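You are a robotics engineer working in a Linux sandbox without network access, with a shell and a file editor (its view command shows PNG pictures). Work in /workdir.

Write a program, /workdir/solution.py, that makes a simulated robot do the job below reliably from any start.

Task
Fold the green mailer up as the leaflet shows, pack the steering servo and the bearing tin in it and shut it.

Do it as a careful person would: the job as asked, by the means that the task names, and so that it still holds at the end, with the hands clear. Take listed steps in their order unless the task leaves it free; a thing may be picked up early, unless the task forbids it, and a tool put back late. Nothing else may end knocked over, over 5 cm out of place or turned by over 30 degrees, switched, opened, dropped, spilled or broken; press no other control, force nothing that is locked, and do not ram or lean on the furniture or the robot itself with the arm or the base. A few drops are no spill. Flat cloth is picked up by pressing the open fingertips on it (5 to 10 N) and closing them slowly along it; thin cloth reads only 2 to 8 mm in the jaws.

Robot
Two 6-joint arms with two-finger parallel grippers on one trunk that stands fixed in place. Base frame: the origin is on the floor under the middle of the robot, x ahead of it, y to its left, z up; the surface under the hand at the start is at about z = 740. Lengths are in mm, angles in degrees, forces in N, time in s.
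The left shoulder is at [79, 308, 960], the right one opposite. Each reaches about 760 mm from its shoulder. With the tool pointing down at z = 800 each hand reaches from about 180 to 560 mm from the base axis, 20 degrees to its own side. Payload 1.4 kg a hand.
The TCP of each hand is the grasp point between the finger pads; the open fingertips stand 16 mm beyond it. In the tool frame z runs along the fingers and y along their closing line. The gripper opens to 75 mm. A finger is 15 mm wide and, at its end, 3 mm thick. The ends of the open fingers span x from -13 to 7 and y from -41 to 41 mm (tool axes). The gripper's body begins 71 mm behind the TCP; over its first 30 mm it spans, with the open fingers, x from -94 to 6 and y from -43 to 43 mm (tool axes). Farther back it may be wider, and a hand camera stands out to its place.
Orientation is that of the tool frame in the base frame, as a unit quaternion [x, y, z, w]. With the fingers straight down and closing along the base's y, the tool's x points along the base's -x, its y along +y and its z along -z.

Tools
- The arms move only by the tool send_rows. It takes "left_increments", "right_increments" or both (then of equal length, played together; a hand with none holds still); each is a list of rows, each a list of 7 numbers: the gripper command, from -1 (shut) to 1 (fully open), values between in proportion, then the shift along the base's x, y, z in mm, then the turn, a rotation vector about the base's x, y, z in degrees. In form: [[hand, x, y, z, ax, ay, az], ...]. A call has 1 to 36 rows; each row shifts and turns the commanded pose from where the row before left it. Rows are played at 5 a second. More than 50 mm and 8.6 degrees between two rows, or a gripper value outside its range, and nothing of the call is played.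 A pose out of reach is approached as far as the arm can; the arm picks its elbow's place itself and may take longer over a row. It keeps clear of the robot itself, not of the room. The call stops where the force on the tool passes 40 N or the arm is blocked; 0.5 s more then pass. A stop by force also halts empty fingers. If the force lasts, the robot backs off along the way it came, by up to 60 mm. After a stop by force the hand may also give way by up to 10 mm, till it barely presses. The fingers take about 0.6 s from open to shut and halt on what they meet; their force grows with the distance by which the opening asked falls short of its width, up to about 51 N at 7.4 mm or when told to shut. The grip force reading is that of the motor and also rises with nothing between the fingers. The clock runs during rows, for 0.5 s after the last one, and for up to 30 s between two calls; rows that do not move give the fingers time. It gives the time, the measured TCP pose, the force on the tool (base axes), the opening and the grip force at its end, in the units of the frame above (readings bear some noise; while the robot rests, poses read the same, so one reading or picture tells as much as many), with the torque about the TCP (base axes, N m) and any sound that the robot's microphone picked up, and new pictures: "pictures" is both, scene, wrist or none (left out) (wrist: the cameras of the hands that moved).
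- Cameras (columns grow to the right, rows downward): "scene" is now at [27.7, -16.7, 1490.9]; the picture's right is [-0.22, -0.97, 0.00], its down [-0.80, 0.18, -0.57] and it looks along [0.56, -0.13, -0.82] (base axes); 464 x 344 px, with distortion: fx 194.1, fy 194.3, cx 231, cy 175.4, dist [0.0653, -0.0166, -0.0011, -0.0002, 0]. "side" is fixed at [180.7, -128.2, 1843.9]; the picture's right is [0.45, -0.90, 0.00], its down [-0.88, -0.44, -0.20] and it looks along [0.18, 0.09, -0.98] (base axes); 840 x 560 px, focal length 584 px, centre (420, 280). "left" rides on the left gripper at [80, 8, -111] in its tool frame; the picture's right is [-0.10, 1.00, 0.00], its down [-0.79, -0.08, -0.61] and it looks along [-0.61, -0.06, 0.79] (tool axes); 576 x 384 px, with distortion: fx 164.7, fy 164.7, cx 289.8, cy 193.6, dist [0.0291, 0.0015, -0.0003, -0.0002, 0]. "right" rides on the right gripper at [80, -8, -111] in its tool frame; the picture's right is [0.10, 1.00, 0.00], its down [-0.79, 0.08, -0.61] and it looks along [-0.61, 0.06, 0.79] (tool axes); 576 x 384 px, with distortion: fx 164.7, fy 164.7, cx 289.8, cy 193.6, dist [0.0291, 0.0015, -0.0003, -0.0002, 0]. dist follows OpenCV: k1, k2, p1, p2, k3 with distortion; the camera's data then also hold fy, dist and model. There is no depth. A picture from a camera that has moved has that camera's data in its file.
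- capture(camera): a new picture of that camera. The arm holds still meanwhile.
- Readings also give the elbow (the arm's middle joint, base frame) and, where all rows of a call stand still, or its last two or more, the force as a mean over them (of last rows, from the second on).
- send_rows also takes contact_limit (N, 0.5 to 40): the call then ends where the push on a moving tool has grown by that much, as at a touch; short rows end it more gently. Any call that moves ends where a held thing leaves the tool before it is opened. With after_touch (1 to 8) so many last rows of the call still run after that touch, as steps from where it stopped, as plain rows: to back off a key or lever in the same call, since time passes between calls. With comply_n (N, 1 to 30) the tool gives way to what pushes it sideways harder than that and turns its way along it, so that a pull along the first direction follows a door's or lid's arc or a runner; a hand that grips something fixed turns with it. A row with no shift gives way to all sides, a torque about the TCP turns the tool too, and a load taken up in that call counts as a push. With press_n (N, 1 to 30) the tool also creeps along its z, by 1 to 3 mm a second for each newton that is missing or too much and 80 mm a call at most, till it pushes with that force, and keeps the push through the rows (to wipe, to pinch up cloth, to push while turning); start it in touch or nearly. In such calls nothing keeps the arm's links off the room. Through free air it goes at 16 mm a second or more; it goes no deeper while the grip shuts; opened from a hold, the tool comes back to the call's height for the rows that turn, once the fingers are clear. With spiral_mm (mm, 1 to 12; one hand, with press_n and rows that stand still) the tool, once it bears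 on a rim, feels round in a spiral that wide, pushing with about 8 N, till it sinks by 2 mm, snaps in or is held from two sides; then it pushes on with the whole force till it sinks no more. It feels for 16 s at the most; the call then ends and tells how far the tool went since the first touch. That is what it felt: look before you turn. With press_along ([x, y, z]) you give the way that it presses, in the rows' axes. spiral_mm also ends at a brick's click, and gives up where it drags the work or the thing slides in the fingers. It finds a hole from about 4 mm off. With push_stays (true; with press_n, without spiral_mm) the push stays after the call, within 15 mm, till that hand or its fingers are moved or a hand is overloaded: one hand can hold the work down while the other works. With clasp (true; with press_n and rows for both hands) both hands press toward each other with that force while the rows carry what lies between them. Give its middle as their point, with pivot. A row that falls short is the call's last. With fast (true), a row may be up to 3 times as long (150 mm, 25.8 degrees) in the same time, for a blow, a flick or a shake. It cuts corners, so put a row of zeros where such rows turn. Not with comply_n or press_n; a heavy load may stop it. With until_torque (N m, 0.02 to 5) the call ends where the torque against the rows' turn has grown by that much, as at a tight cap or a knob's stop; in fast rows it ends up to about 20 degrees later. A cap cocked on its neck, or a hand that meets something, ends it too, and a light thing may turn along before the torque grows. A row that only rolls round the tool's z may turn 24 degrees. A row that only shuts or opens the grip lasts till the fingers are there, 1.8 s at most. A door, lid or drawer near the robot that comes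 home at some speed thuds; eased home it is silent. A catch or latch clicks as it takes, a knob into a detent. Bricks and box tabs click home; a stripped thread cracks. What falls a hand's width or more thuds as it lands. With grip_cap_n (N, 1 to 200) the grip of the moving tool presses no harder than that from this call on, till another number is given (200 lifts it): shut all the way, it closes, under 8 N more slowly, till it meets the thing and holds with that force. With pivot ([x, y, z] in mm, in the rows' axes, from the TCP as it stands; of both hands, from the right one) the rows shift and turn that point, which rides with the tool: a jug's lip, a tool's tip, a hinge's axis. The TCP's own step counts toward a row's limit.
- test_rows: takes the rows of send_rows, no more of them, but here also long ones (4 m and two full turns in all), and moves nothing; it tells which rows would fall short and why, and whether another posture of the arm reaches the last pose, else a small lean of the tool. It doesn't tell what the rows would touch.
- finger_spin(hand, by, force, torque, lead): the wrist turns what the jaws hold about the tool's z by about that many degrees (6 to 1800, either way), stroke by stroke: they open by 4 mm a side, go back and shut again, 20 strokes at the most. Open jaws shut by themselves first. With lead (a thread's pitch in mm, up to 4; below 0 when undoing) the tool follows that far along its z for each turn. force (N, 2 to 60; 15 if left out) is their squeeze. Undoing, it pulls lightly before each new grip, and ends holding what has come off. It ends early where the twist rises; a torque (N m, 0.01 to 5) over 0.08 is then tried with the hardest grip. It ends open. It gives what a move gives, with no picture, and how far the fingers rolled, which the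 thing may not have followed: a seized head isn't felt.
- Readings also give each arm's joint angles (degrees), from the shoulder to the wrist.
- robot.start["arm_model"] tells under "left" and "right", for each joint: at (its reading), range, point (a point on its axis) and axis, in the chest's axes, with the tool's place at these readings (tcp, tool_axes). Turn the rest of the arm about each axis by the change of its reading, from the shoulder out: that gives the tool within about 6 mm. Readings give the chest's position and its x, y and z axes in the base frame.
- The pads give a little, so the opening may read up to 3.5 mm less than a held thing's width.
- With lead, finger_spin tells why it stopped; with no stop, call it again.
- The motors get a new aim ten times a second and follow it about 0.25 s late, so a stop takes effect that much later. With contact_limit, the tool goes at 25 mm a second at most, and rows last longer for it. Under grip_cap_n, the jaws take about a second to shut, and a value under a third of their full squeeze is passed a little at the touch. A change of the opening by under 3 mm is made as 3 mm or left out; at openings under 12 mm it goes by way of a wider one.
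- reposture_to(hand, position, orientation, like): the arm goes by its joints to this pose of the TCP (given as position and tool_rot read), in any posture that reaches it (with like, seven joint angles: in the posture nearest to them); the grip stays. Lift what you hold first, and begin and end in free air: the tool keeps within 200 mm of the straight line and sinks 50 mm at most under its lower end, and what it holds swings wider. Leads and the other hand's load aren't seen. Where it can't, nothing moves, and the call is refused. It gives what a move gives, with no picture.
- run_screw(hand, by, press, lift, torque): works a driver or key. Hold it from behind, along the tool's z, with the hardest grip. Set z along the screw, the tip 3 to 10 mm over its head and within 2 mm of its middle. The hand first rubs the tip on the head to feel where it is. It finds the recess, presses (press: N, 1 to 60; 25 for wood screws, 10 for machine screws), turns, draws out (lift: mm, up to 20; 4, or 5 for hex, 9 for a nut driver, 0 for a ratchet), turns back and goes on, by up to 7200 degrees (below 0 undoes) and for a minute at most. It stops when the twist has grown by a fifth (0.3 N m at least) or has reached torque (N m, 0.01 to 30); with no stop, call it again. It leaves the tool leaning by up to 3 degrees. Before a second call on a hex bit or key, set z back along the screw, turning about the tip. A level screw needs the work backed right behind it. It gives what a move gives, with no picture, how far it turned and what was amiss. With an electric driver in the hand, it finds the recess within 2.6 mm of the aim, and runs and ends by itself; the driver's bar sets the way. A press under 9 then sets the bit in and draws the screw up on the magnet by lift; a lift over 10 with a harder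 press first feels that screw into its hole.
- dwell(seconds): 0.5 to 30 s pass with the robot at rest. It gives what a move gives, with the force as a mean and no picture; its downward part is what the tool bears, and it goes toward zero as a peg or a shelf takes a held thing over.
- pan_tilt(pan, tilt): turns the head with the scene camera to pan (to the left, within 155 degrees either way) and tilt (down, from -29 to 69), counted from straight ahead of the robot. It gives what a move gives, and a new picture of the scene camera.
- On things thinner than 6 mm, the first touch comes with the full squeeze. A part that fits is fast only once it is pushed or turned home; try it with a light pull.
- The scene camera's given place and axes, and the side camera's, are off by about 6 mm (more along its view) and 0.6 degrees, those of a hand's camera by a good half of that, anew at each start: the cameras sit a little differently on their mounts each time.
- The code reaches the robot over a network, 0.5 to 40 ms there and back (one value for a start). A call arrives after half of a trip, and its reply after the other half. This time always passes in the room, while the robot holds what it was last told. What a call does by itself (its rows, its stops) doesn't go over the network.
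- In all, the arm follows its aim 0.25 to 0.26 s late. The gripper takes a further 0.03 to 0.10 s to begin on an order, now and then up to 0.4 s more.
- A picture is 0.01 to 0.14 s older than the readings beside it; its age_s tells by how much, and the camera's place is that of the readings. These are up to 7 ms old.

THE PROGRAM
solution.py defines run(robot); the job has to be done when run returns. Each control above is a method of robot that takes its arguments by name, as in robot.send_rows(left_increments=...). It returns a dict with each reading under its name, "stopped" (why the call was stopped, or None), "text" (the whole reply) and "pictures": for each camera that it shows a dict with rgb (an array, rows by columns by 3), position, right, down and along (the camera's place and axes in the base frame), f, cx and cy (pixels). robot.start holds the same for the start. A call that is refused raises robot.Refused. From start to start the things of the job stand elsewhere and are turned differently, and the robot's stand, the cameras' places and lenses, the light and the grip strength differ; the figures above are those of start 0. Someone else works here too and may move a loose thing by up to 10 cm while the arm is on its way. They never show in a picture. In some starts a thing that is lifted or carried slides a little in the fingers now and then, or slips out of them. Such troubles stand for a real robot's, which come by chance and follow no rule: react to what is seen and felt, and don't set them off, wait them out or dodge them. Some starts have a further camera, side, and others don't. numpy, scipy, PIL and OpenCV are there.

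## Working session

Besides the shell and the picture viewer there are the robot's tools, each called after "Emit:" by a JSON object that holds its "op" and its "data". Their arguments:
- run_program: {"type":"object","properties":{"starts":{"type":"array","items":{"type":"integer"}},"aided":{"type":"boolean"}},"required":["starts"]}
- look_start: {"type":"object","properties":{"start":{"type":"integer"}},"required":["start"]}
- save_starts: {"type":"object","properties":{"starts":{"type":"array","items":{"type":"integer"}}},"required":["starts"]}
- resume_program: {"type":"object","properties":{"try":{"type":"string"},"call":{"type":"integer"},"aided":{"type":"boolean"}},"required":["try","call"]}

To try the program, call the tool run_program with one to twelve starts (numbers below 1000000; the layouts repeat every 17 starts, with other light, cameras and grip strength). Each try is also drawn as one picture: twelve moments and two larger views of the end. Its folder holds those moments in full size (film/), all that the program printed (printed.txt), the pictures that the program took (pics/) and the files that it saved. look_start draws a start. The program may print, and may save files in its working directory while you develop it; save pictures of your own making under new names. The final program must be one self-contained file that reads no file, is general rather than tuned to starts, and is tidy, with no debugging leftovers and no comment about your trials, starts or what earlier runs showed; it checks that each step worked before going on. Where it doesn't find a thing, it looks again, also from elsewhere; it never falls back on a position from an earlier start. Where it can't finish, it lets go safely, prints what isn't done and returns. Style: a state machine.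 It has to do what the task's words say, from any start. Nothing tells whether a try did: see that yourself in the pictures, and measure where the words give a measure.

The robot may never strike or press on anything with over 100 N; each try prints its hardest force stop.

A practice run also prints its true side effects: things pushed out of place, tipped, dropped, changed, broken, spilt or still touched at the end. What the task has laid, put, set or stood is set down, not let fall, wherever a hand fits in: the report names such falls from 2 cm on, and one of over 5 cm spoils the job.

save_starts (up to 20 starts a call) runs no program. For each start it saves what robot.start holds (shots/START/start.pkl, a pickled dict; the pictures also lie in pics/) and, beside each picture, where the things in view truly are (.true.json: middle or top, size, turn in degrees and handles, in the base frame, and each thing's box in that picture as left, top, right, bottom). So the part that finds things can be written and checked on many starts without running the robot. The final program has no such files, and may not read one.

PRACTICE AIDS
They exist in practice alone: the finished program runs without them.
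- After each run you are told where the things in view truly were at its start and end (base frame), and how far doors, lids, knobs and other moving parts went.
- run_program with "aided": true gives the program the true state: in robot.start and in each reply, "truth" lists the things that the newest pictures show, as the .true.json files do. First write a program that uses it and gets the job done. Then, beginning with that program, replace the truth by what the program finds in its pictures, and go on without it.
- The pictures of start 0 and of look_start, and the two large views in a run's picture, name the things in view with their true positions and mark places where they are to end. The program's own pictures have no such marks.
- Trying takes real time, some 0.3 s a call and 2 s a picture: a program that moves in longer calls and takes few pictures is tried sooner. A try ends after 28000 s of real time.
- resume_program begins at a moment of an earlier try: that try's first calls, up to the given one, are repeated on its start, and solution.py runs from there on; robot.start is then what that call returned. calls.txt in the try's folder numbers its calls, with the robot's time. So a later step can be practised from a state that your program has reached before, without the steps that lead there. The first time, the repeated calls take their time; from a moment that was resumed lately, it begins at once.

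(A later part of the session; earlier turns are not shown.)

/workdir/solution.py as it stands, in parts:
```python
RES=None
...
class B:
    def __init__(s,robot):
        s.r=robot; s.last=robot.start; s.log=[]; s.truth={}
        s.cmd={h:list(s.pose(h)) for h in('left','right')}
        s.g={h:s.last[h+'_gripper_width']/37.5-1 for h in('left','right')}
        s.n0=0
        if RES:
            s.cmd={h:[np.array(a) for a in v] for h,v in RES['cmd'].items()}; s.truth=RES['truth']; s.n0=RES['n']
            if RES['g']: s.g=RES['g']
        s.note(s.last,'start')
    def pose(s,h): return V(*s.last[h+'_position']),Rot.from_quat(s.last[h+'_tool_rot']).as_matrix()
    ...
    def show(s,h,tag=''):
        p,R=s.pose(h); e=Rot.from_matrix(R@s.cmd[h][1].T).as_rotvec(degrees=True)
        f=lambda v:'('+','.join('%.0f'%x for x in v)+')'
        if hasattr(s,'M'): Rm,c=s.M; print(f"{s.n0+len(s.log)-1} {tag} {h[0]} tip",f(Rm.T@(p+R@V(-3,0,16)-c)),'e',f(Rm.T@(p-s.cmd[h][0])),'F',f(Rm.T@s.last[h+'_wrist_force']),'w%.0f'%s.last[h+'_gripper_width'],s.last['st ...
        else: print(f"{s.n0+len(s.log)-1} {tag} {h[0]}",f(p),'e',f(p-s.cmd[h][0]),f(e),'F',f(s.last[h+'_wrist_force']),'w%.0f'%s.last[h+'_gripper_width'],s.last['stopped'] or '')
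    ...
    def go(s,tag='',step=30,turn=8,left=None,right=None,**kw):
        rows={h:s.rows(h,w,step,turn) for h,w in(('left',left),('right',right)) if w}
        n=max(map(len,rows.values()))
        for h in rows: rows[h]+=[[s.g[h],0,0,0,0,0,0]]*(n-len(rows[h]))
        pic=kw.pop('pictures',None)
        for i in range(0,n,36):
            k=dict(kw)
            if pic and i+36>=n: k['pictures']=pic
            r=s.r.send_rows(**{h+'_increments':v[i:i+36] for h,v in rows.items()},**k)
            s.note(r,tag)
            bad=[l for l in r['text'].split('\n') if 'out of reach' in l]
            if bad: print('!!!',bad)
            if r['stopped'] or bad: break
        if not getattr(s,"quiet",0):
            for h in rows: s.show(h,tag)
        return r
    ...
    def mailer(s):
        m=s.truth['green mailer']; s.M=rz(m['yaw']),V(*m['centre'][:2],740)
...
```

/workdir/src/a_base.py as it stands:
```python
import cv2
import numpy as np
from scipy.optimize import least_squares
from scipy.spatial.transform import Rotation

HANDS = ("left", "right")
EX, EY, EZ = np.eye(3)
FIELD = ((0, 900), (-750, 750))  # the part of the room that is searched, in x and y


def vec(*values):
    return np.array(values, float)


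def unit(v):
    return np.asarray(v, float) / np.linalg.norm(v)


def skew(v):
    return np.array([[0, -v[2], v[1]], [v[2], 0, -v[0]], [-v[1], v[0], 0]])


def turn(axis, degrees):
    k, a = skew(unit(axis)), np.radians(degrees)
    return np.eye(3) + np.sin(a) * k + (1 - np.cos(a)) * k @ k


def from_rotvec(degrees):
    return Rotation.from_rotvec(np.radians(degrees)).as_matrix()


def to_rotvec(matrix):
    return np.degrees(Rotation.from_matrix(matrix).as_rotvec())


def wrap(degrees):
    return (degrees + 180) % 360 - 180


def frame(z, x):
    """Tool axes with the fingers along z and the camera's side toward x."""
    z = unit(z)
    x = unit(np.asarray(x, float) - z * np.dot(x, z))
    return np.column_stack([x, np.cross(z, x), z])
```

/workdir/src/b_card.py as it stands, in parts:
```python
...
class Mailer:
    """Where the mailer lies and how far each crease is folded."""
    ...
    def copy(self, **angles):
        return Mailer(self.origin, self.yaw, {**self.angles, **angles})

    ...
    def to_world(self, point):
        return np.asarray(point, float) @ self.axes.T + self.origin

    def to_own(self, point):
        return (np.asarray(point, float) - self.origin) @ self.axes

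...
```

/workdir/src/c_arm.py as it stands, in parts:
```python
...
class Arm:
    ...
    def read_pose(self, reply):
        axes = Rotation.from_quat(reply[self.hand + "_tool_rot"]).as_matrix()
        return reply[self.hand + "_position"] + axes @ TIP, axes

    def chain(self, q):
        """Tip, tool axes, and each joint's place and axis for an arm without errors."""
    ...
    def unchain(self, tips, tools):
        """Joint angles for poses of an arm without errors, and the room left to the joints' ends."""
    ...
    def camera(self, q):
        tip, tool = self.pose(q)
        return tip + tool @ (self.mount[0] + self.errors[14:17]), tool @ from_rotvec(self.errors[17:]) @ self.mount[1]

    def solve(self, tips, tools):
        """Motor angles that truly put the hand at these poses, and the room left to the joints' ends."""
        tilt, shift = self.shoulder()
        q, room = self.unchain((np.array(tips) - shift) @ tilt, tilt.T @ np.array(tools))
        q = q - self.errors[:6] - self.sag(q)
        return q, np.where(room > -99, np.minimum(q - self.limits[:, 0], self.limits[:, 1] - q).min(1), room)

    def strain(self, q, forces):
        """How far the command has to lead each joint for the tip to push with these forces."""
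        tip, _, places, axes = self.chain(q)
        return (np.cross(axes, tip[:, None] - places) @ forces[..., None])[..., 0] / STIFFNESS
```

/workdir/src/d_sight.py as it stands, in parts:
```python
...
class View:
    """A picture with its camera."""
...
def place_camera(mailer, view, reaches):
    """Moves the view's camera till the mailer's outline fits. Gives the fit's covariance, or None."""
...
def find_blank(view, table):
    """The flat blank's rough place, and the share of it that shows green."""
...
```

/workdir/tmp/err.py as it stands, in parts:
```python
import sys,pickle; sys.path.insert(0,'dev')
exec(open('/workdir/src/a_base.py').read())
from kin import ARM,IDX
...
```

```bash
cd /workdir && cat > src/e_rig.py <<'E'
# ------------------------------------------------------------------ moving

class Trouble(Exception):
    """A step went wrong; the hands have to get clear and the scene be looked at anew."""


class Way(NamedTuple):
    """A waypoint of TIP. What is left out stays as it was; push is the force that the tip is to exert."""
    tip: object = None
    tool: object = None
    opening: object = None
    push: object = None
    rows: object = None


class Hand(Arm):
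    """An arm with what it was last told. Commands lead the aim by the joints' friction and by the push."""

    def __init__(self, hand, start):
        super().__init__(hand, start)
        self.side = 1 if hand == "left" else -1
        self.usual_lead = np.zeros(6)
        self.opening = start[hand + "_gripper_width"]
        self.restart(start)

    def restart(self, reply):
        self.sent = self.read_pose(reply)
        self.heading, self.lead, self.push = np.zeros(6), np.zeros(6), np.zeros(3)
        self.read(reply)
        self.aim = self.motors.copy()

    def read(self, reply):
        tip, tool = self.read_pose(reply)
        self.motors = self.unchain(tip[None], tool[None])[0][0]
        self.width, self.force = reply[self.hand + "_gripper_width"], vec(*reply[self.hand + "_wrist_force"])

    @property
    def angles(self):
        return self.motors - BACKLASH * self.heading

    def now(self):
        return [part[0] for part in self.pose(self.angles[None])]

    def aimed(self):
        return [part[0] for part in self.pose(self.aim[None])]

    def reaches(self, ways, room=2):
        return self.solve([w.tip for w in ways], [w.tool for w in ways])[1].min() > room

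    def trace(self, ways, pace, swing):
        """Joint angles, opening and push for each row of a way through these waypoints."""
        (tip, tool), opening, push, steps = self.aimed(), self.opening, self.push, []
        for way in ways:
            shift = np.zeros(3) if way.tip is None else way.tip - tip
            twist = np.zeros(3) if way.tool is None else to_rotvec(way.tool @ tool.T)
            widen = 0 if way.opening is None else way.opening - opening
            press = np.zeros(3) if way.push is None else way.push - push
            rows = way.rows or int(max(norm(shift) / pace, norm(twist) / swing, abs(widen) / 25, norm(press) / 5)) + 1
            for share in np.arange(1, rows + 1) / rows:
                steps.append((tip + share * shift, from_rotvec(share * twist) @ tool, opening + share * widen, push + share * press))
            tip, tool, opening, push = steps[-1]
        tips, tools, openings, pushes = map(np.array, zip(*steps))
        q, room = self.solve(tips, tools)
        if room.min() < 0:
            raise Trouble(f"the {self.hand} hand can't reach {tips[room.argmin()].round()}")
        return q, openings, pushes

    def command(self, q, openings, pushes):
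        """Rows for send_rows that take the joints along q."""
        leads = []
        for target in q:
            travel = target - self.aim
            self.heading = np.clip(self.heading + travel / 0.2, -1, 1)
            self.lead = self.usual_lead + (self.lead - self.usual_lead) * np.exp(-abs(travel) / 3)
            self.aim = target
            leads.append(self.lead + (DEADBAND + BACKLASH) * self.heading)
        commanded = np.clip(q + leads + self.strain(q, pushes), self.limits[:, 0] + 0.7, self.limits[:, 1] - 0.7)
        rows = []
        for tip, tool, opening in zip(*self.chain(commanded)[:2], openings):
            shift = tip - self.sent[0] - (tool - self.sent[1]) @ TIP
            rows.append([opening / 37.5 - 1, *shift, *to_rotvec(tool @ self.sent[1].T)])
            self.sent = tip, tool
        self.opening, self.push = openings[-1], pushes[-1]
        return np.array(rows)

    def mend(self):
        """Changes the leads so that each joint makes up what it lacks of its aim."""
        lack = self.aim - self.angles
        lacking = abs(lack) > 0.07
        onward = lacking & (np.sign(lack) * self.heading > 0.9)
        self.usual_lead += 0.15 * lack * (abs(self.heading) > 0.9)
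        self.lead += lack * np.where(onward, 1, 0.4 * lacking)
        self.heading = np.where(lacking, np.sign(lack), self.heading)


class Rig:
    """Both hands and the cameras."""

    def __init__(self, robot):
        self.robot = robot
        self.hands = {name: Hand(name, robot.start) for name in HANDS}

    def take(self, reply):
        for hand in self.hands.values():
            hand.read(reply)
        short = [value for key, value in reply.items() if "out of reach" in key]
        if reply["stopped"] or short:
            for hand in self.hands.values():
                hand.restart(reply)
            raise Trouble(reply["stopped"] or short[0])

    def move(self, paths, pace=30, swing=7, **options):
        """Takes each hand of paths through its waypoints, at so many millimetres and degrees a row."""
        traces = {hand: hand.trace(ways, pace, swing) for hand, ways in paths.items()}
        count = max(len(q) for q, _, _ in traces.values())
        rows = np.array([hand.command(*[np.concatenate([part, part[[-1] * (count - len(part))]]) for part in trace])
                         for hand, trace in traces.items()])
        splits = np.maximum(norm(rows[..., 1:4], axis=2) / 49, norm(rows[..., 4:], axis=2) / 8.4).max(0).astype(int) + 1
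        rows[..., 1:] /= splits[:, None]
        rows = np.repeat(rows, splits, 1)
        for first in range(0, rows.shape[1], 36):
            parts = {hand.hand + "_increments": part[first:first + 36].tolist() for hand, part in zip(traces, rows)}
            self.take(self.robot.send_rows(**parts, **options))

    def settle(self, hands, within=1.2):
        """Brings hands that are in free air right onto their aims."""
        for _ in range(4):
            off = [hand for hand in hands if norm(hand.now()[0] - hand.aimed()[0]) > within]
            if not off:
                return
            for hand in off:
                hand.mend()
            self.move({hand: [Way(rows=2)] for hand in off})

    def wait(self, seconds):
        self.take(self.robot.dwell(seconds=seconds))

    def look(self, hand):
        view = View(self.robot.capture(camera=hand.hand)["pictures"][hand.hand])
        view.position, view.axes = [part[0] for part in hand.camera(hand.angles[None])]
        return view

    def survey(self):
        return View(self.robot.capture(camera="scene")["pictures"]["scene"])


def calibrate(hands, sightings, mailer):
    """Fits the arms' errors and the blank's place to sightings: hand, joint angles, view and covariance.

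    Each sighting's camera was fitted to the blank as it lies in mailer. Gives the blank and the typical miss."""
    size = len(ERRORS_EXPECTED)
    slack = np.diag(vec(0.5, 0.5, 0.5, 0.1, 0.1, 0.1) ** 2)
    groups = []
    for hand in hands:
        own = [s for s in sightings if s[0] is hand]
        if own:
            groups.append((hand, np.array([s[1] for s in own]), mailer.to_own([s[2].position for s in own]),
                           mailer.axes.T @ np.array([s[2].axes for s in own]),
                           np.array([np.linalg.inv(np.linalg.cholesky(s[3] + slack)) for s in own])))

    def moved(x):
        return Mailer(mailer.origin + x[-4:-1] * vec(10, 10, 1), mailer.yaw + 1.5 * x[-1])

    def misses(x):
        blank, parts = moved(x), []
        for i, (hand, q, positions, axes, whiten) in enumerate(groups):
            hand.errors = ERRORS_EXPECTED + ERRORS_SPREAD * x[i * size:(i + 1) * size]
            position, rot = hand.camera(q)
            miss = np.hstack([blank.to_world(positions) - position, to_rotvec(blank.axes @ axes @ rot.transpose(0, 2, 1))])
            parts.append((whiten @ miss[..., None]).ravel())
        return np.concatenate(parts + [x])

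    x = least_squares(misses, np.zeros(len(groups) * size + 4), method="lm", xtol=1e-4).x
    return moved(x), np.sqrt(np.mean(misses(x)[:-len(x)] ** 2))


E
python3 - <<'E'
s=open('/workdir/src/a_base.py').read()
s=s.replace('import cv2\nimport numpy as np\n','from typing import NamedTuple\n\nimport cv2\nimport numpy as np\nfrom numpy.linalg import norm\n')
open('/workdir/src/a_base.py','w').write(s)
for f in 'a_base','d_sight','b_card':
    s=open(f'/workdir/src/{f}.py').read().replace('np.linalg.norm(','norm('); open(f'/workdir/src/{f}.py','w').write(s)
E
cat > dev/harness.py <<'E'
# ---- dev harness
import pickle,base64,zlib,traceback,time as _time
np.set_printoptions(precision=1,suppress=True,linewidth=170)
def fmt(v): return '('+','.join('%.0f'%x for x in v)+')'
def short(n): return ''.join({'right':'R','left':'L','wall':'','lid':'lid','flap':''}.get(w,w) for w in n[13:].split())
class Tap:
    def __init__(s,robot):
        s.r=robot; s.start=robot.start; s.Refused=robot.Refused; s.n=0; s.log=[]; s.truth={}; s.tag=''; s.eat(robot.start,'start')
    def eat(s,r,name):
        for x in r.get('truth') or []: s.truth[x['name']]=x
        for p in r.get('pictures',{}).values(): pass
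        s.log.append(dict(n=s.n,tag=s.tag,name=name,r=r))
    def __getattr__(s,name):
        if name.startswith('__'): raise AttributeError(name)
        def f(**k):
            r=getattr(s.r,name)(**k); s.n+=1; s.eat(r,name); return r
        return f
    def ang(s):
        m=s.truth.get('green mailer')
        return ' '.join('%s=%.0f'%(short(n),t['now']) for n,t in s.truth.items() if 'now' in t and abs(t['now'])>.7)+(' M%s %.0f t%.0f'%(fmt(m['centre']),m['yaw'],m['tilt']) if m else '')
    def true_mailer(s):
        m=s.truth['green mailer']; o=Mailer([*m['centre'][:2],740],m['yaw'])
        for n,t in s.truth.items():
            if 'now' in t:
                w=n[13:].replace('wall top','top').replace(' wall','').replace('lid wing','wing').replace(' flap','').split()
                k='_'.join(w[1:])+w[0][0].upper() if w[0] in('left','right') else w[0]
                o.angles[k]=t['now']
        return o
def checkpoint(job,name):
    tap=job.rig.robot; job.rig.robot=None
    pickle.dump(pickle.dumps((tap.n,tap.truth,job)),open('ck_%03d_%s.pkl'%(tap.n,name),'wb')); job.rig.robot=tap
class _U(pickle.Unpickler):
    def find_class(s,mod,name): return globals()[name] if name in('Job','Rig','Hand','Mailer','View','Way','Thing') else super().find_class(mod,name)
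def show(job,tag='',cams=(),hands=None):
    tap=job.rig.robot; tap.tag=tag; m=job.mailer; out=''
    for c in cams: tap.capture(camera=c)
    for h in hands or job.rig.hands.values():
        tip=h.now()[0]
        if m.to_own(tip)[2]<190 and norm(m.to_own(tip)[:2])<300: out+=' %s%s e%s F%s w%.0f'%(h.hand[0].upper(),fmt(m.to_own(tip)),fmt((tip-h.aimed()[0])@m.axes),fmt(h.force@m.axes),h.width)
    print(tap.n,tag,out,'|',tap.ang() if cams else '')
def run(robot):
    import io,sys,types
    tap=Tap(robot)
    try:
        mod=types.ModuleType('sol'); sys.modules['sol']=mod
        for c in (Job,Rig,Hand,Mailer,View,Way)+((Thing,) if 'Thing' in globals() else ()): c.__module__='sol'; setattr(mod,c.__name__,c)
        if RES:
            tap.n,tap.truth,job=_U(io.BytesIO(zlib.decompress(base64.b64decode(RES)))).load(); job.rig.robot=tap; tap.log[0]['n']=tap.n
        else: job=Job(tap)
        experiment(job)
    except Exception: traceback.print_exc(file=sys.stdout)
    finally: pickle.dump(tap.log,open('log.pkl','wb'))
E
cat > dev/mk.py <<'E'
"""mk.py exp.py [run checkpoint-call]: builds solution.py from src + harness + experiment"""
import sys,glob,pickle,base64,zlib
pre='RES=None\n'
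if len(sys.argv)>2:
    f=glob.glob('/workdir/runs/%s*/ck_%03d_*'%(sys.argv[2].zfill(3),int(sys.argv[3])))[0]; print(f)
    pre='RES=%r\n'%base64.b64encode(zlib.compress(pickle.load(open(f,'rb'))))
src=''.join(open(f).read() for f in sorted(glob.glob('/workdir/src/*.py')) if 'z_run' not in f)
open('/workdir/solution.py','w').write(src+pre+open('/workdir/dev/harness.py').read()+open('/workdir/dev/'+sys.argv[1]).read())
E
cat > src/g_job.py <<'E'
# ------------------------------------------------------------------ the job

TABLE = 740.0

# Where a hand looks at the blank from: ahead of, outward of and above its middle; the fingers'
# slope ahead and inward; the camera's bearing from the robot's side outward.
LOOKOUTS = [(-40, 60, 150, 0, 0, 30), (-20, -30, 80, 0.1, 0.3, 70), (-60, 120, 80, 0.1, 0.8, 90),
            (0, 130, 90, 0, 0.9, 0), (-70, 100, 100, 0.1, -0.3, -20), (-70, 0, 80, 0.8, 0.1, 30),
            (10, 40, 120, 0.3, -0.2, 110), (20, 120, 150, 0.6, 0.5, 120), (-30, 70, 70, 0.2, 0.2, 50)]


def posture(side, ahead, inward, bearing):
    """Tool axes for the left (side 1) or right (side -1) hand."""
    return frame([ahead, -side * inward, -1], turn(EZ, -side * bearing) @ -EX)


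class Job:
    def __init__(self, robot):
        self.rig = Rig(robot)
        self.left, self.right = self.rig.hands.values()
        self.mailer = None

    def park(self, *hands):
        paths = {}
        for hand in hands:
            tip, _ = hand.aimed()
            home = vec(240, 420 * hand.side, TABLE + 210)
            paths[hand] = [Way(vec(*tip[:2], max(tip[2], TABLE + 130))), Way(home, posture(hand.side, 0, 0, 0))]
        self.rig.move(paths, pace=45)

    def learn_arms(self):
        rig = self.rig
        self.park(self.left, self.right)
        scene = rig.survey()
        blank, score = find_blank(scene, TABLE)
        self.mailer, sightings = blank, []
        for hand in (self.left, self.right):
            count = 0
            for ahead, out, up, *lean in LOOKOUTS:
                spot = vec(np.clip(blank.origin[0], 330, 450) + ahead, blank.origin[1] + hand.side * out, TABLE + up)
                way = Way(spot, posture(hand.side, *lean), 75)
                if not hand.reaches([way], 10):
                    continue
                rig.move({hand: [way, Way(rows=2)]}, pace=45)
                view = rig.look(hand)
                view.position = blank.to_world(self.mailer.to_own(view.position))
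                view.axes = blank.axes @ self.mailer.axes.T @ view.axes
                covariance = place_camera(blank, view, (28, 20, 14, 10, 6, 4, 3, 3))
                if covariance is not None:
                    sightings.append((hand, hand.angles, view, covariance))
                    count += 1
                    if count == 2:
                        self.mailer, _ = calibrate((self.left, self.right), sightings, blank)
            self.park(hand)
        self.mailer, miss = calibrate((self.left, self.right), sightings, blank)
        print(len(sightings), miss, self.mailer.origin, self.mailer.yaw, self.left.errors, self.right.errors)


E
cat > dev/x1.py <<'E'
def experiment(job):
    rig=job.rig; job.learn_arms(); checkpoint(job,'cal'); m=job.mailer; print(rig.robot.ang())
    # stiffness and accuracy on the base
    for h in (job.left,job.right):
        for lean in((0,0,40),(.1,.7,60),(.6,.1,40)):
            tool=posture(h.side,*lean); p=m.to_world([0,0,3])
            rig.move({h:[Way(p+60*EZ,tool,0),Way(p+10*EZ)]}); show(job,'above'); rig.settle([h]); show(job,'settled')
            rig.move({h:[Way(p)]},pace=4); show(job,'touch')
            for f in((0,0,-10),(0,0,-25),(6,0,-25),(-6,0,-25),(0,6,-25),(0,-6,-25)):
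                rig.move({h:[Way(push=vec(*f)),Way(rows=2)]}); show(job,str(f)); 
                rig.robot.log[-1]['x']=(h.hand,h.aim,h.motors,h.sent,f,h.heading)
            rig.move({h:[Way(push=vec(0,0,0)),Way(p+60*EZ)]})
        job.park(h)
E
python3 dev/mk.py x1.py
```

```text
(no output)
```

Emit:
{"op": "run_program", "data": {"starts": [15], "aided": true}}

```text
start 15: the program ran to its end; ended at 173 s after 113 calls; force stops 0; side effects: px mailer is still touched; picture: runs/012_start15/film.png
truly, at the start (base frame, mm): green mailer middle [364.0, -44.0, 741.0], turned -73.0 degrees; steering servo middle [481.0, 223.0, 750.0], turned -75.0 degrees; green mailer inside top [367.0, -43.0, 743.0], turned -73.0 degrees; bearing tin middle [467.0, -410.0, 748.0], turned -74.0 degrees; green mailer left outer wall middle [328.0, 71.0, 741.0], turned to -0.0 degrees (shut 90.0, open 0.0); green mailer left wall top middle [318.0, 102.0, 741.0], turned to 0.0 degrees (shut 90.0, open 0.0); green mailer left inner wall middle [308.0, 133.0, 741.0], turned to 0.0 degrees (shut 90.0, open 0.0); green mailer left back ear middle [409.0, 86.0, 741.0], turned to 0.0 degrees (shut 90.0, open 0.0); green mailer left front ear middle [252.0, 37.0, 741.0], turned to -0.0 degrees (shut 90.0, open 0.0); green mailer back wall middle [443.0, -19.0, 741.0], turned to -0.0 degrees (shut 90.0, open 0.0); green mailer front wall middle [284.0, -69.0, 741.0], turned to 0.0 degrees (shut 90.0, open 0.0); green mailer left lid wing middle [492.0, 102.0, 741.0], turned to 0.0 degrees (shut 90.0, open 0.0); green mailer lid middle [521.0, 5.0, 741.0], turned to -0.0 degrees (shut 90.0, open 0.0); green mailer right outer wall middle [400.0, -159.0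, 741.0], turned to -0.0 degrees (shut 90.0, open 0.0); green mailer right back ear middle [475.0, -126.0, 741.0], turned to 0.0 degrees (shut 90.0, open 0.0); green mailer right front ear middle [318.0, -175.0, 741.0], turned to -0.0 degrees (shut 90.0, open 0.0)
truly, at the end (base frame, mm): green mailer middle [364.0, -44.0, 741.0], turned -73.0 degrees; steering servo middle [481.0, 223.0, 750.0], turned -75.0 degrees; green mailer inside top [368.0, -42.0, 743.0], turned -73.0 degrees; bearing tin middle [467.0, -410.0, 748.0], turned -74.0 degrees; green mailer front wall middle [285.0, -69.0, 741.0], turned to 0.0 degrees (shut 90.0, open 0.0); green mailer back wall middle [444.0, -19.0, 741.0], turned to 0.0 degrees (shut 90.0, open 0.0); green mailer right outer wall middle [400.0, -159.0, 741.0], turned to 0.0 degrees (shut 90.0, open 0.0); green mailer left outer wall middle [328.0, 71.0, 741.0], turned to 0.0 degrees (shut 90.0, open 0.0); green mailer right front ear middle [319.0, -174.0, 742.0], turned to 0.0 degrees (shut 90.0, open 0.0); green mailer left front ear middle [253.0, 38.0, 742.0], turned to 0.0 degrees (shut 90.0, open 0.0); green mailer right back ear middle [476.0, -125.0, 741.0], turned to 0.0 degrees (shut 90.0, open 0.0); green mailer left back ear middle [410.0, 87.0, 742.0], turned to 0.0 degrees (shut 90.0, open 0.0); green mailer right wall top middle [410.0, -190.0, 742.0], turned to -0.0 degrees (shut 90.0, open 0.0); green mailer left wall top middle [319.0, 103.0, 742.0], turned to -0.0 degrees (shut 90.0, open 0.0); green mailer lid middle [522.0, 6.0, 741.0], turned to -0.0 degrees (shut 90.0, open 0.0); green mailer right inner wall middle [420.0, -221.0, 742.0], turned to -0.0 degrees (shut 90.0, open 0.0)
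truly, parts that move: green mailer left outer wall turns from 90 (shut) to 0 (open) degrees: -0 at the start, -0 to -0 on the way, 0 at the end; green mailer left wall top turns from 90 (shut) to 0 (open) degrees: 0 at the start, 0 to 0 on the way, -0 at the end; green mailer left inner wall turns from 90 (shut) to 0 (open) degrees: 0 at the start, 0 to 0 on the way, -0 at the end; green mailer left back ear turns from 90 (shut) to 0 (open) degrees: 0 at the start, 0 to 0 on the way, 0 at the end; green mailer left front ear turns from 90 (shut) to 0 (open) degrees: -0 at the start, -0 to -0 on the way, 0 at the end; green mailer back wall turns from 90 (shut) to 0 (open) degrees: -0 at the start, -0 to -0 on the way, 0 at the end; green mailer front wall turns from 90 (shut) to 0 (open) degrees: 0 at the start, 0 to 0 on the way, 0 at the end; green mailer left lid wing turns from 90 (shut) to 0 (open) degrees: 0 at the start, 0 to 0 on the way, 0 at the end
4 (0, 6, -25)  L(-9,-3,-5) e(-10,-3,-8) F(1,-1,27) w0 | 
65 (0, -6, -25)  L(-1,-3,2) e(-1,-3,-1) F(-8,3,27) w0 | 
67 above  L(-6,-5,13) e(-6,-5,0) F(-0,0,1) w0 | 
70 settled  L(1,0,12) e(0,-0,-1) F(-5,-1,1) w0 | 
71 touch  L(3,1,6) e(3,1,3) F(-0,-0,2) w0 | 
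72 (0, 0, -10)  L(1,1,4) e(1,1,1) F(-0,-1,12) w0 | 
73 (0, 0, -25)  L(-5,-0,-3) e(-5,-0,-6) F(-2,-3,28) w0 | 
74 (6, 0, -25)  L(-1,2,1) e(-1,2,-2) F(-3,-6,27) w0 | 
75 (-6, 0, -25)  L(-5,-4,-5) e(-6,-4,-8) F(1,2,28) w0 | 
76 (0, 6, -25)  L(-8,1,-5) e(-8,1,-8) F(5,-4,28) w0 | 
77 (0, -6, -25)  L(2,-2,1) e(2,-2,-2) F(-4,0,27) w0 | 
80 above  R(1,-6,13) e(0,-5,0) F(-0,1,0) w0 | 
83 settled  R(1,-2,13) e(-0,-0,0) F(0,-1,-2) w0 | 
84 touch  R(-1,2,4) e(-1,2,1) F(2,-5,3) w0 | 
85 (0, 0, -10)  R(-2,0,-0) e(-2,1,-3) F(1,-2,9) w0 | 
86 (0, 0, -25)  R(-3,-1,-3) e(-4,0,-6) F(-2,2,22) w0 | 
87 (6, 0, -25)  R(-0,1,-2) e(-1,2,-5) F(-1,-4,21) w0 | 
88 (-6, 0, -25)  R(-7,-6,-4) e(-8,-4,-7) F(-1,6,22) w0 | 
89 (0, 6, -25)  R(-7,-0,-2) e(-8,2,-5) F(2,0,20) w0 | 
90 (0, -6, -25)  R(-1,-6,-4) e(-2,-3,-7) F(-7,7,22) w0 | 
92 above  R(4,-10,9) e(3,-9,-4) F(-1,1,1) w0 | 
95 settled  R(0,-2,12) e(-0,-0,-1) F(-0,-1,-2) w0 | 
96 touch  R(-1,1,5) e(-1,2,3) F(2,-5,4) w0 | 
97 (0, 0, -10)  R(-2,-1,3) e(-2,0,0) F(3,-3,12) w0 | 
98 (0, 0, -25)  R(-4,-8,-2) e(-4,-7,-4) F(2,-0,24) w0 | 
99 (6, 0, -25)  R(0,-1,-0) e(-0,0,-2) F(1,-5,25) w0 | 
100 (-6, 0, -25)  R(-7,-11,-4) e(-8,-9,-6) F(2,6,24) w0 | 
101 (0, 6, -25)  R(-5,-5,-0) e(-6,-3,-2) F(4,1,24) w0 | 
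102 (0, -6, -25)  R(-2,-9,-4) e(-3,-7,-6) F(-3,3,25) w0 | 
104 above  R(5,-8,11) e(4,-7,-2) F(-0,-0,2) w0 | 
108 settled  R(3,-1,13) e(2,1,1) F(1,-1,-0) w0 | 
109 touch  R(2,2,6) e(2,2,4) F(3,-5,4) w0 | 
110 (0, 0, -10)  R(0,-1,3) e(-0,0,0) F(0,-4,14) w0 | 
111 (0, 0, -25)  R(-2,-8,-5) e(-3,-7,-8) F(-1,-5,26) w0 | 
112 (6, 0, -25)  R(-1,-3,-1) e(-2,-2,-3) F(-4,-7,26) w0 | 
Traceback (most recent call last):
  File "solution.py", line 686, in run
    experiment(job)
    ~~~~~~~~~~^^^^^
  File "solution.py", line 698, in experiment
    rig.move({h:[Way(push=vec(*f)),Way(rows=2)]}); show(job,str(f));
    ~~~~~~~~^^^^^^^^^^^^^^^^^^^^^^^^^^^^^^^^^^^^^
  File "solution.py", line 524, in move
    self.take(self.robot.send_rows(**parts, **options))
    ~~~~~~~~~^^^^^^^^^^^^^^^^^^^^^^^^^^^^^^^^^^^^^^^^^^
  File "solution.py", line 511, in take
    raise Trouble(reply["stopped"] or short[0])
<run_path>.Trouble: row 3 (row 3: the arm would meet the robot's body; short by 19.0 mm and 4.0 degrees)
```

```bash
cd /workdir && cat runs/012*/printed.txt; ls runs/012*
```

```text
18 0.8224809475793294 [357.  -40.4 740.4] -72.47648113101948 [ -0.5  -0.4  -0.1  -1.3  -0.3  -1.6   0.1   0.4  -0.2 -12.9   1.4  -1.4   0.1  -0.4  -1.6  -2.6  -2.3   0.   -0.3   0.1] [-0.2 -0.6  0.8  6.5 -1.7  0.6  0.1  0.5 -0.3 25.   0.3 -5.8 -0.  -0.6  3.   0.5 -2.6 -0.1 -0.2 -0. ]
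 M(364,-44,741) -73 t0
41 above  L(-3,-5,15) e(-3,-5,2) F(1,1,1) w0 | 
45 settled  L(-1,-0,11) e(-1,-0,-2) F(2,1,-2) w0 | 
46 touch  L(-1,-2,2) e(-1,-2,-1) F(0,1,2) w0 | 
47 (0, 0, -10)  L(-2,-3,-0) e(-2,-3,-3) F(0,1,14) w0 | 
48 (0, 0, -25)  L(-3,-3,-2) e(-3,-3,-5) F(-0,0,26) w0 | 
49 (6, 0, -25)  L(-3,1,-2) e(-3,1,-5) F(0,-4,25) w0 | 
50 (-6, 0, -25)  L(-5,-6,-3) e(-5,-6,-6) F(-1,5,26) w0 | 
51 (0, 6, -25)  L(-7,-0,-3) e(-7,-0,-6) F(2,-2,26) w0 | 
52 (0, -6, -25)  L(-1,-4,-2) e(-1,-4,-5) F(-8,1,25) w0 | 
54 above  L(-8,-4,9) e(-8,-4,-4) F(0,-1,0) w0 | 
58 settled  L(-0,-1,13) e(-0,-1,-1) F(2,3,-2) w0 | 
59 touch  L(1,-2,6) e(1,-2,3) F(0,1,2) w0 | 
60 (0, 0, -10)  L(-0,-2,4) e(-0,-2,1) F(-2,-0,12) w0 | 
61 (0, 0, -25)  L(-7,-5,-3) e(-7,-5,-6) F(-3,1,28) w0 | 
62 (6, 0, -25)  L(-3,2,2) e(-3,1,-1) F(-5,-3,26) w0 | 
63 (-6, 0, -25)  L(-8,-7,-5) e(-8,-7,-8) F(-1,6,26) w0 | 
64 (0, 6, -25)  L(-9,-3,-5) e(-10,-3,-8) F(1,-1,27) w0 | 
65 (0, -6, -25)  L(-1,-3,2) e(-1,-3,-1) F(-8,3,27) w0 | 
67 above  L(-6,-5,13) e(-6,-5,0) F(-0,0,1) w0 | 
70 settled  L(1,0,12) e(0,-0,-1) F(-5,-1,1) w0 | 
71 touch  L(3,1,6) e(3,1,3) F(-0,-0,2) w0 | 
72 (0, 0, -10)  L(1,1,4) e(1,1,1) F(-0,-1,12) w0 | 
73 (0, 0, -25)  L(-5,-0,-3) e(-5,-0,-6) F(-2,-3,28) w0 | 
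74 (6, 0, -25)  L(-1,2,1) e(-1,2,-2) F(-3,-6,27) w0 | 
75 (-6, 0, -25)  L(-5,-4,-5) e(-6,-4,-8) F(1,2,28) w0 | 
76 (0, 6, -25)  L(-8,1,-5) e(-8,1,-8) F(5,-4,28) w0 | 
77 (0, -6, -25)  L(2,-2,1) e(2,-2,-2) F(-4,0,27) w0 | 
80 above  R(1,-6,13) e(0,-5,0) F(-0,1,0) w0 | 
83 settled  R(1,-2,13) e(-0,-0,0) F(0,-1,-2) w0 | 
84 touch  R(-1,2,4) e(-1,2,1) F(2,-5,3) w0 | 
85 (0, 0, -10)  R(-2,0,-0) e(-2,1,-3) F(1,-2,9) w0 | 
86 (0, 0, -25)  R(-3,-1,-3) e(-4,0,-6) F(-2,2,22) w0 | 
87 (6, 0, -25)  R(-0,1,-2) e(-1,2,-5) F(-1,-4,21) w0 | 
88 (-6, 0, -25)  R(-7,-6,-4) e(-8,-4,-7) F(-1,6,22) w0 | 
89 (0, 6, -25)  R(-7,-0,-2) e(-8,2,-5) F(2,0,20) w0 | 
90 (0, -6, -25)  R(-1,-6,-4) e(-2,-3,-7) F(-7,7,22) w0 | 
92 above  R(4,-10,9) e(3,-9,-4) F(-1,1,1) w0 | 
95 settled  R(0,-2,12) e(-0,-0,-1) F(-0,-1,-2) w0 | 
96 touch  R(-1,1,5) e(-1,2,3) F(2,-5,4) w0 | 
97 (0, 0, -10)  R(-2,-1,3) e(-2,0,0) F(3,-3,12) w0 | 
98 (0, 0, -25)  R(-4,-8,-2) e(-4,-7,-4) F(2,-0,24) w0 | 
99 (6, 0, -25)  R(0,-1,-0) e(-0,0,-2) F(1,-5,25) w0 | 
100 (-6, 0, -25)  R(-7,-11,-4) e(-8,-9,-6) F(2,6,24) w0 | 
101 (0, 6, -25)  R(-5,-5,-0) e(-6,-3,-2) F(4,1,24) w0 | 
102 (0, -6, -25)  R(-2,-9,-4) e(-3,-7,-6) F(-3,3,25) w0 | 
104 above  R(5,-8,11) e(4,-7,-2) F(-0,-0,2) w0 | 
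108 settled  R(3,-1,13) e(2,1,1) F(1,-1,-0) w0 | 
109 touch  R(2,2,6) e(2,2,4) F(3,-5,4) w0 | 
110 (0, 0, -10)  R(0,-1,3) e(-0,0,0) F(0,-4,14) w0 | 
111 (0, 0, -25)  R(-2,-8,-5) e(-3,-7,-8) F(-1,-5,26) w0 | 
112 (6, 0, -25)  R(-1,-3,-1) e(-2,-2,-3) F(-4,-7,26) w0 | 
Traceback (most recent call last):
  File "solution.py", line 686, in run
    experiment(job)
    ~~~~~~~~~~^^^^^
  File "solution.py", line 698, in experiment
    rig.move({h:[Way(push=vec(*f)),Way(rows=2)]}); show(job,str(f));
    ~~~~~~~~^^^^^^^^^^^^^^^^^^^^^^^^^^^^^^^^^^^^^
  File "solution.py", line 524, in move
    self.take(self.robot.send_rows(**parts, **options))
    ~~~~~~~~~^^^^^^^^^^^^^^^^^^^^^^^^^^^^^^^^^^^^^^^^^^
  File "solution.py", line 511, in take
    raise Trouble(reply["stopped"] or short[0])
<run_path>.Trouble: row 3 (row 3: the arm would meet the robot's body; short by 19.0 mm and 4.0 degrees)
calls.txt
ck_040_cal.pkl
film
film.png
log.pkl
pics
printed.txt
solution.py
```

```bash
cd /workdir && ls runs/012*/film; python3 - <<'E'
import pickle,glob,cv2,numpy as np
L=pickle.load(open(glob.glob('runs/012*/log.pkl')[0],'rb'))
print(L[-1]['r']['right_joint angles'],L[-1]['r']['right_position'],L[-1]['r']['right_elbow'])
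f=sorted(glob.glob('runs/012*/film/*')); print([cv2.imread(x).shape for x in f[-2:]])
E
```

```text
00_0s.png
01_14s.png
02_26s.png
03_44s.png
04_56s.png
05_74s.png
06_86s.png
07_103s.png
08_115s.png
09_137s.png
10_154s.png
11_173s.png
[53.7, 32.4, 0.0, 123.0, -3.8, 111.1, 5.2] [335.0, -19.6, 761.1] [155.0, -169.8, 1182.9]
[(400, 640, 3), (400, 640, 3)]
```

View /workdir/runs/012_start15/film.png

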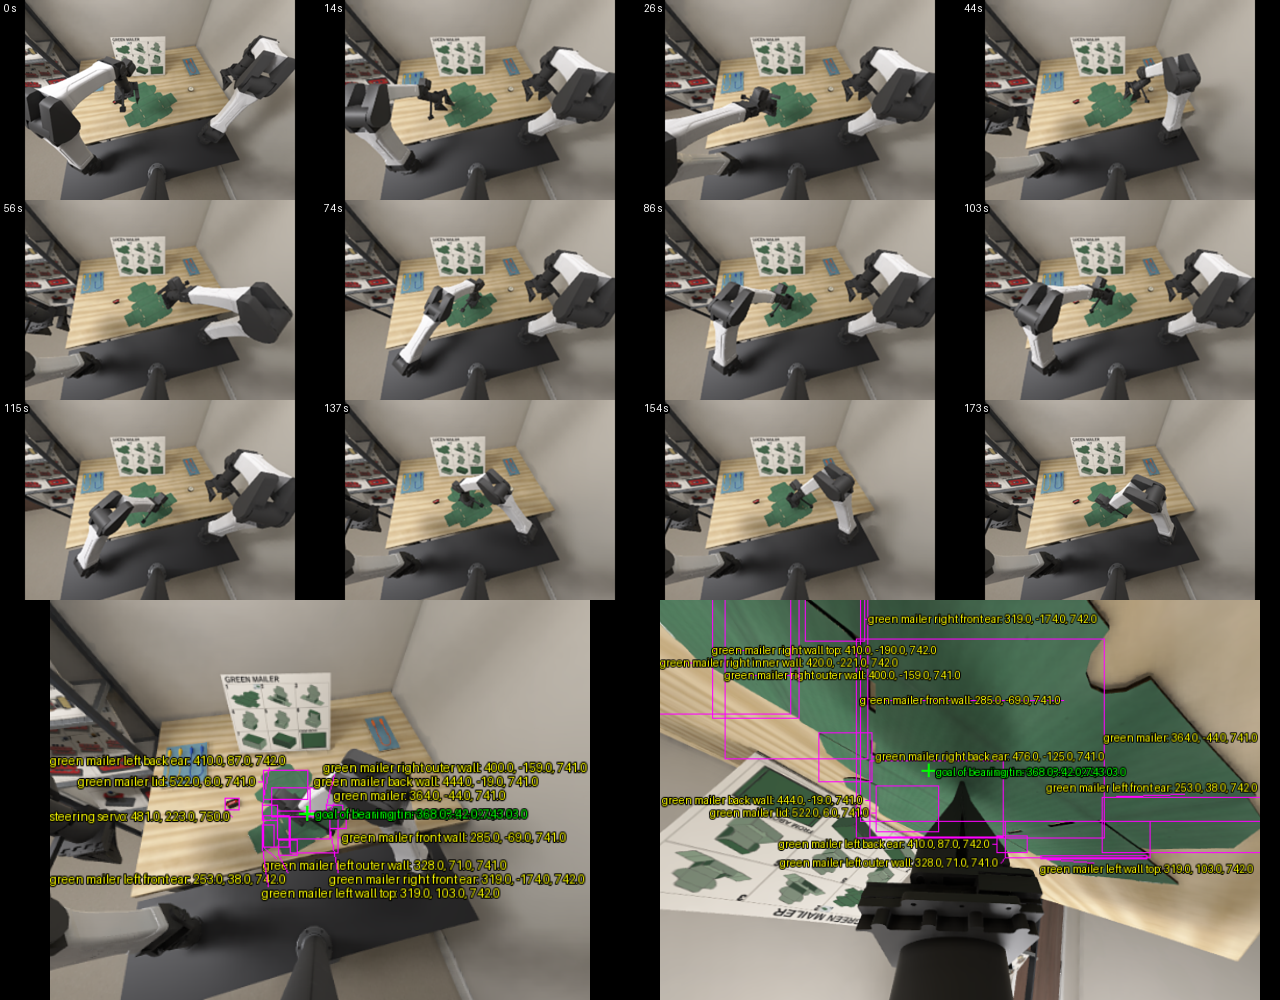

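```bash
cd /workdir && cat > dev/x2.py <<'E'
def experiment(job):
    rig=job.rig; tap=rig.robot; L,R=job.left,job.right; rng=np.random.default_rng(1); out=[]
    rig.move({h:[Way(vec(380,260*h.side,900),posture(h.side,0,.3,40),0)] for h in(L,R)})
    def rows(h,poses):
        tip,tool=h.sent; o=[]
        for p,t in poses:
            o.append([-1.,*map(float,p-tip-(t-tool)@TIP),*map(float,to_rotvec(t@tool.T))]); tip,tool=p,t
        return o
    def rnd(h,c,lo=(-.2,-.1,-30),hi=(.9,1.5,150)):
        for i in range(999):
            t=posture(h.side,*rng.uniform(lo,hi)); p=c()
            if h.unchain(p[None],t[None])[1][0]>6: return p,t
    t0=_time.time()
    for i in range(420):
        x=rng.uniform(330,450); y=rng.uniform(-50,50)
        a=rnd(L,lambda:vec(x,y,770)+rng.uniform(-1,1,3)*[30,10,25]); b=rnd(R,lambda:vec(x,y,790)+rng.uniform(-1,1,3)*[70,1,45])
        P={L:[(a[0]+vec(0,150,0),a[1])]+[(a[0]+vec(0,150-d,0),a[1]) for d in np.arange(15,151,15)],R:[(b[0]-vec(0,150,0),b[1])]+[(b[0]-vec(0,150-d,0),b[1]) for d in np.arange(15,151,15)]}
        r=tap.r.test_rows(left_increments=rows(L,P[L]),right_increments=rows(R,P[R]))
        out.append(('pair',P[L],P[R],r['text']))
        if i<3: print(r['text'][:900])
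    for i in range(160):
        a=rnd(R,lambda:vec(420,rng.uniform(-300,80),rng.uniform(745,900)),(-.3,-.3,-60),(1.3,1.2,170))
        P=[(a[0]-vec(d,0,0),a[1]) for d in np.arange(0,281,20)]
        r=tap.r.test_rows(right_increments=rows(R,P)); out.append(('body',None,P,r['text']))
        if i<2: print(r['text'][:900])
    pickle.dump(out,open('probe.pkl','wb'))
E
python3 dev/mk.py x2.py
```

```text
(no output)
```

Emit:
{"op": "run_program", "data": {"starts": [15]}}

```text
start 15: the program ran to its end; ended at 21 s after 581 calls; force stops 0; side effects: none; picture: runs/013_start15/film.png
truly, at the start (base frame, mm): green mailer middle [364.0, -44.0, 741.0], turned -73.0 degrees; steering servo middle [481.0, 223.0, 750.0], turned -75.0 degrees; green mailer inside top [367.0, -43.0, 743.0], turned -73.0 degrees; bearing tin middle [467.0, -410.0, 748.0], turned -74.0 degrees; green mailer left outer wall middle [328.0, 71.0, 741.0], turned to -0.0 degrees (shut 90.0, open 0.0); green mailer left wall top middle [318.0, 102.0, 741.0], turned to 0.0 degrees (shut 90.0, open 0.0); green mailer left inner wall middle [308.0, 133.0, 741.0], turned to 0.0 degrees (shut 90.0, open 0.0); green mailer left back ear middle [409.0, 86.0, 741.0], turned to 0.0 degrees (shut 90.0, open 0.0); green mailer left front ear middle [252.0, 37.0, 741.0], turned to -0.0 degrees (shut 90.0, open 0.0); green mailer back wall middle [443.0, -19.0, 741.0], turned to -0.0 degrees (shut 90.0, open 0.0); green mailer front wall middle [284.0, -69.0, 741.0], turned to 0.0 degrees (shut 90.0, open 0.0); green mailer left lid wing middle [492.0, 102.0, 741.0], turned to 0.0 degrees (shut 90.0, open 0.0); green mailer lid middle [521.0, 5.0, 741.0], turned to -0.0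 degrees (shut 90.0, open 0.0); green mailer right outer wall middle [400.0, -159.0, 741.0], turned to -0.0 degrees (shut 90.0, open 0.0); green mailer right back ear middle [475.0, -126.0, 741.0], turned to 0.0 degrees (shut 90.0, open 0.0); green mailer right front ear middle [318.0, -175.0, 741.0], turned to -0.0 degrees (shut 90.0, open 0.0)
truly, at the end (base frame, mm): green mailer middle [364.0, -44.0, 741.0], turned -73.0 degrees; steering servo middle [481.0, 223.0, 750.0], turned -75.0 degrees; green mailer inside top [367.0, -43.0, 743.0], turned -73.0 degrees; bearing tin middle [467.0, -410.0, 748.0], turned -74.0 degrees; green mailer right inner wall middle [419.0, -221.0, 741.0], turned to 0.0 degrees (shut 90.0, open 0.0); green mailer right wall top middle [409.0, -191.0, 741.0], turned to 0.0 degrees (shut 90.0, open 0.0); green mailer right outer wall middle [400.0, -159.0, 741.0], turned to -0.0 degrees (shut 90.0, open 0.0); green mailer right front ear middle [318.0, -175.0, 741.0], turned to -0.0 degrees (shut 90.0, open 0.0); green mailer left inner wall middle [308.0, 133.0, 741.0], turned to 0.0 degrees (shut 90.0, open 0.0); green mailer right back ear middle [475.0, -126.0, 741.0], turned to 0.0 degrees (shut 90.0, open 0.0); green mailer left wall top middle [318.0, 102.0, 741.0], turned to 0.0 degrees (shut 90.0, open 0.0); green mailer left back ear middle [409.0, 86.0, 741.0], turned to 0.0 degrees (shut 90.0, open 0.0); green mailer left lid wing middle [492.0, 102.0, 741.0], turned to 0.0 degrees (shut 90.0, open 0.0); green mailer left outer wall middle [328.0, 71.0, 741.0], turned to -0.0 degrees (shut 90.0, open 0.0); green mailer front wall middle [284.0, -69.0, 741.0], turned to 0.0 degrees (shut 90.0, open 0.0); green mailer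 right lid wing middle [552.0, -91.0, 741.0], turned to 0.0 degrees (shut 90.0, open 0.0)
truly, parts that move: green mailer left outer wall turns from 90 (shut) to 0 (open) degrees: -0 at the start, -0 to -0 on the way, -0 at the end; green mailer left wall top turns from 90 (shut) to 0 (open) degrees: 0 at the start, 0 to 0 on the way, 0 at the end; green mailer left inner wall turns from 90 (shut) to 0 (open) degrees: 0 at the start, 0 to 0 on the way, 0 at the end; green mailer left back ear turns from 90 (shut) to 0 (open) degrees: 0 at the start, 0 to 0 on the way, 0 at the end; green mailer left front ear turns from 90 (shut) to 0 (open) degrees: -0 at the start, -0 to -0 on the way, -0 at the end; green mailer back wall turns from 90 (shut) to 0 (open) degrees: -0 at the start, -0 to -0 on the way, -0 at the end; green mailer front wall turns from 90 (shut) to 0 (open) degrees: 0 at the start, 0 to 0 on the way, 0 at the end; green mailer left lid wing turns from 90 (shut) to 0 (open) degrees: 0 at the start, 0 to 0 on the way, 0 at the end
every row is in reach
right hand would fall short: row 1, 2, 3, 4, 5 (row 1: joint 6 at its end (1 is at the shoulder); short by 22.0 mm and 18.0 degrees; another posture of the arm reaches the last pose)
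every row is in reach
right hand would fall short: row 7, 8, 9, 10, 11, 12, 13, 14, 15 (row 7: the arm would meet the robot's body; short by 4.0 mm and 0.0 degrees; no clear posture reaches the last pose from here)
every row is in reach
```

```bash
cd /workdir; cut -c1-700 runs/013*/printed.txt | head -20
```

```text
every row is in reach
right hand would fall short: row 1, 2, 3, 4, 5 (row 1: joint 6 at its end (1 is at the shoulder); short by 22.0 mm and 18.0 degrees; another posture of the arm reaches the last pose)
every row is in reach
right hand would fall short: row 7, 8, 9, 10, 11, 12, 13, 14, 15 (row 7: the arm would meet the robot's body; short by 4.0 mm and 0.0 degrees; no clear posture reaches the last pose from here)
every row is in reach
```

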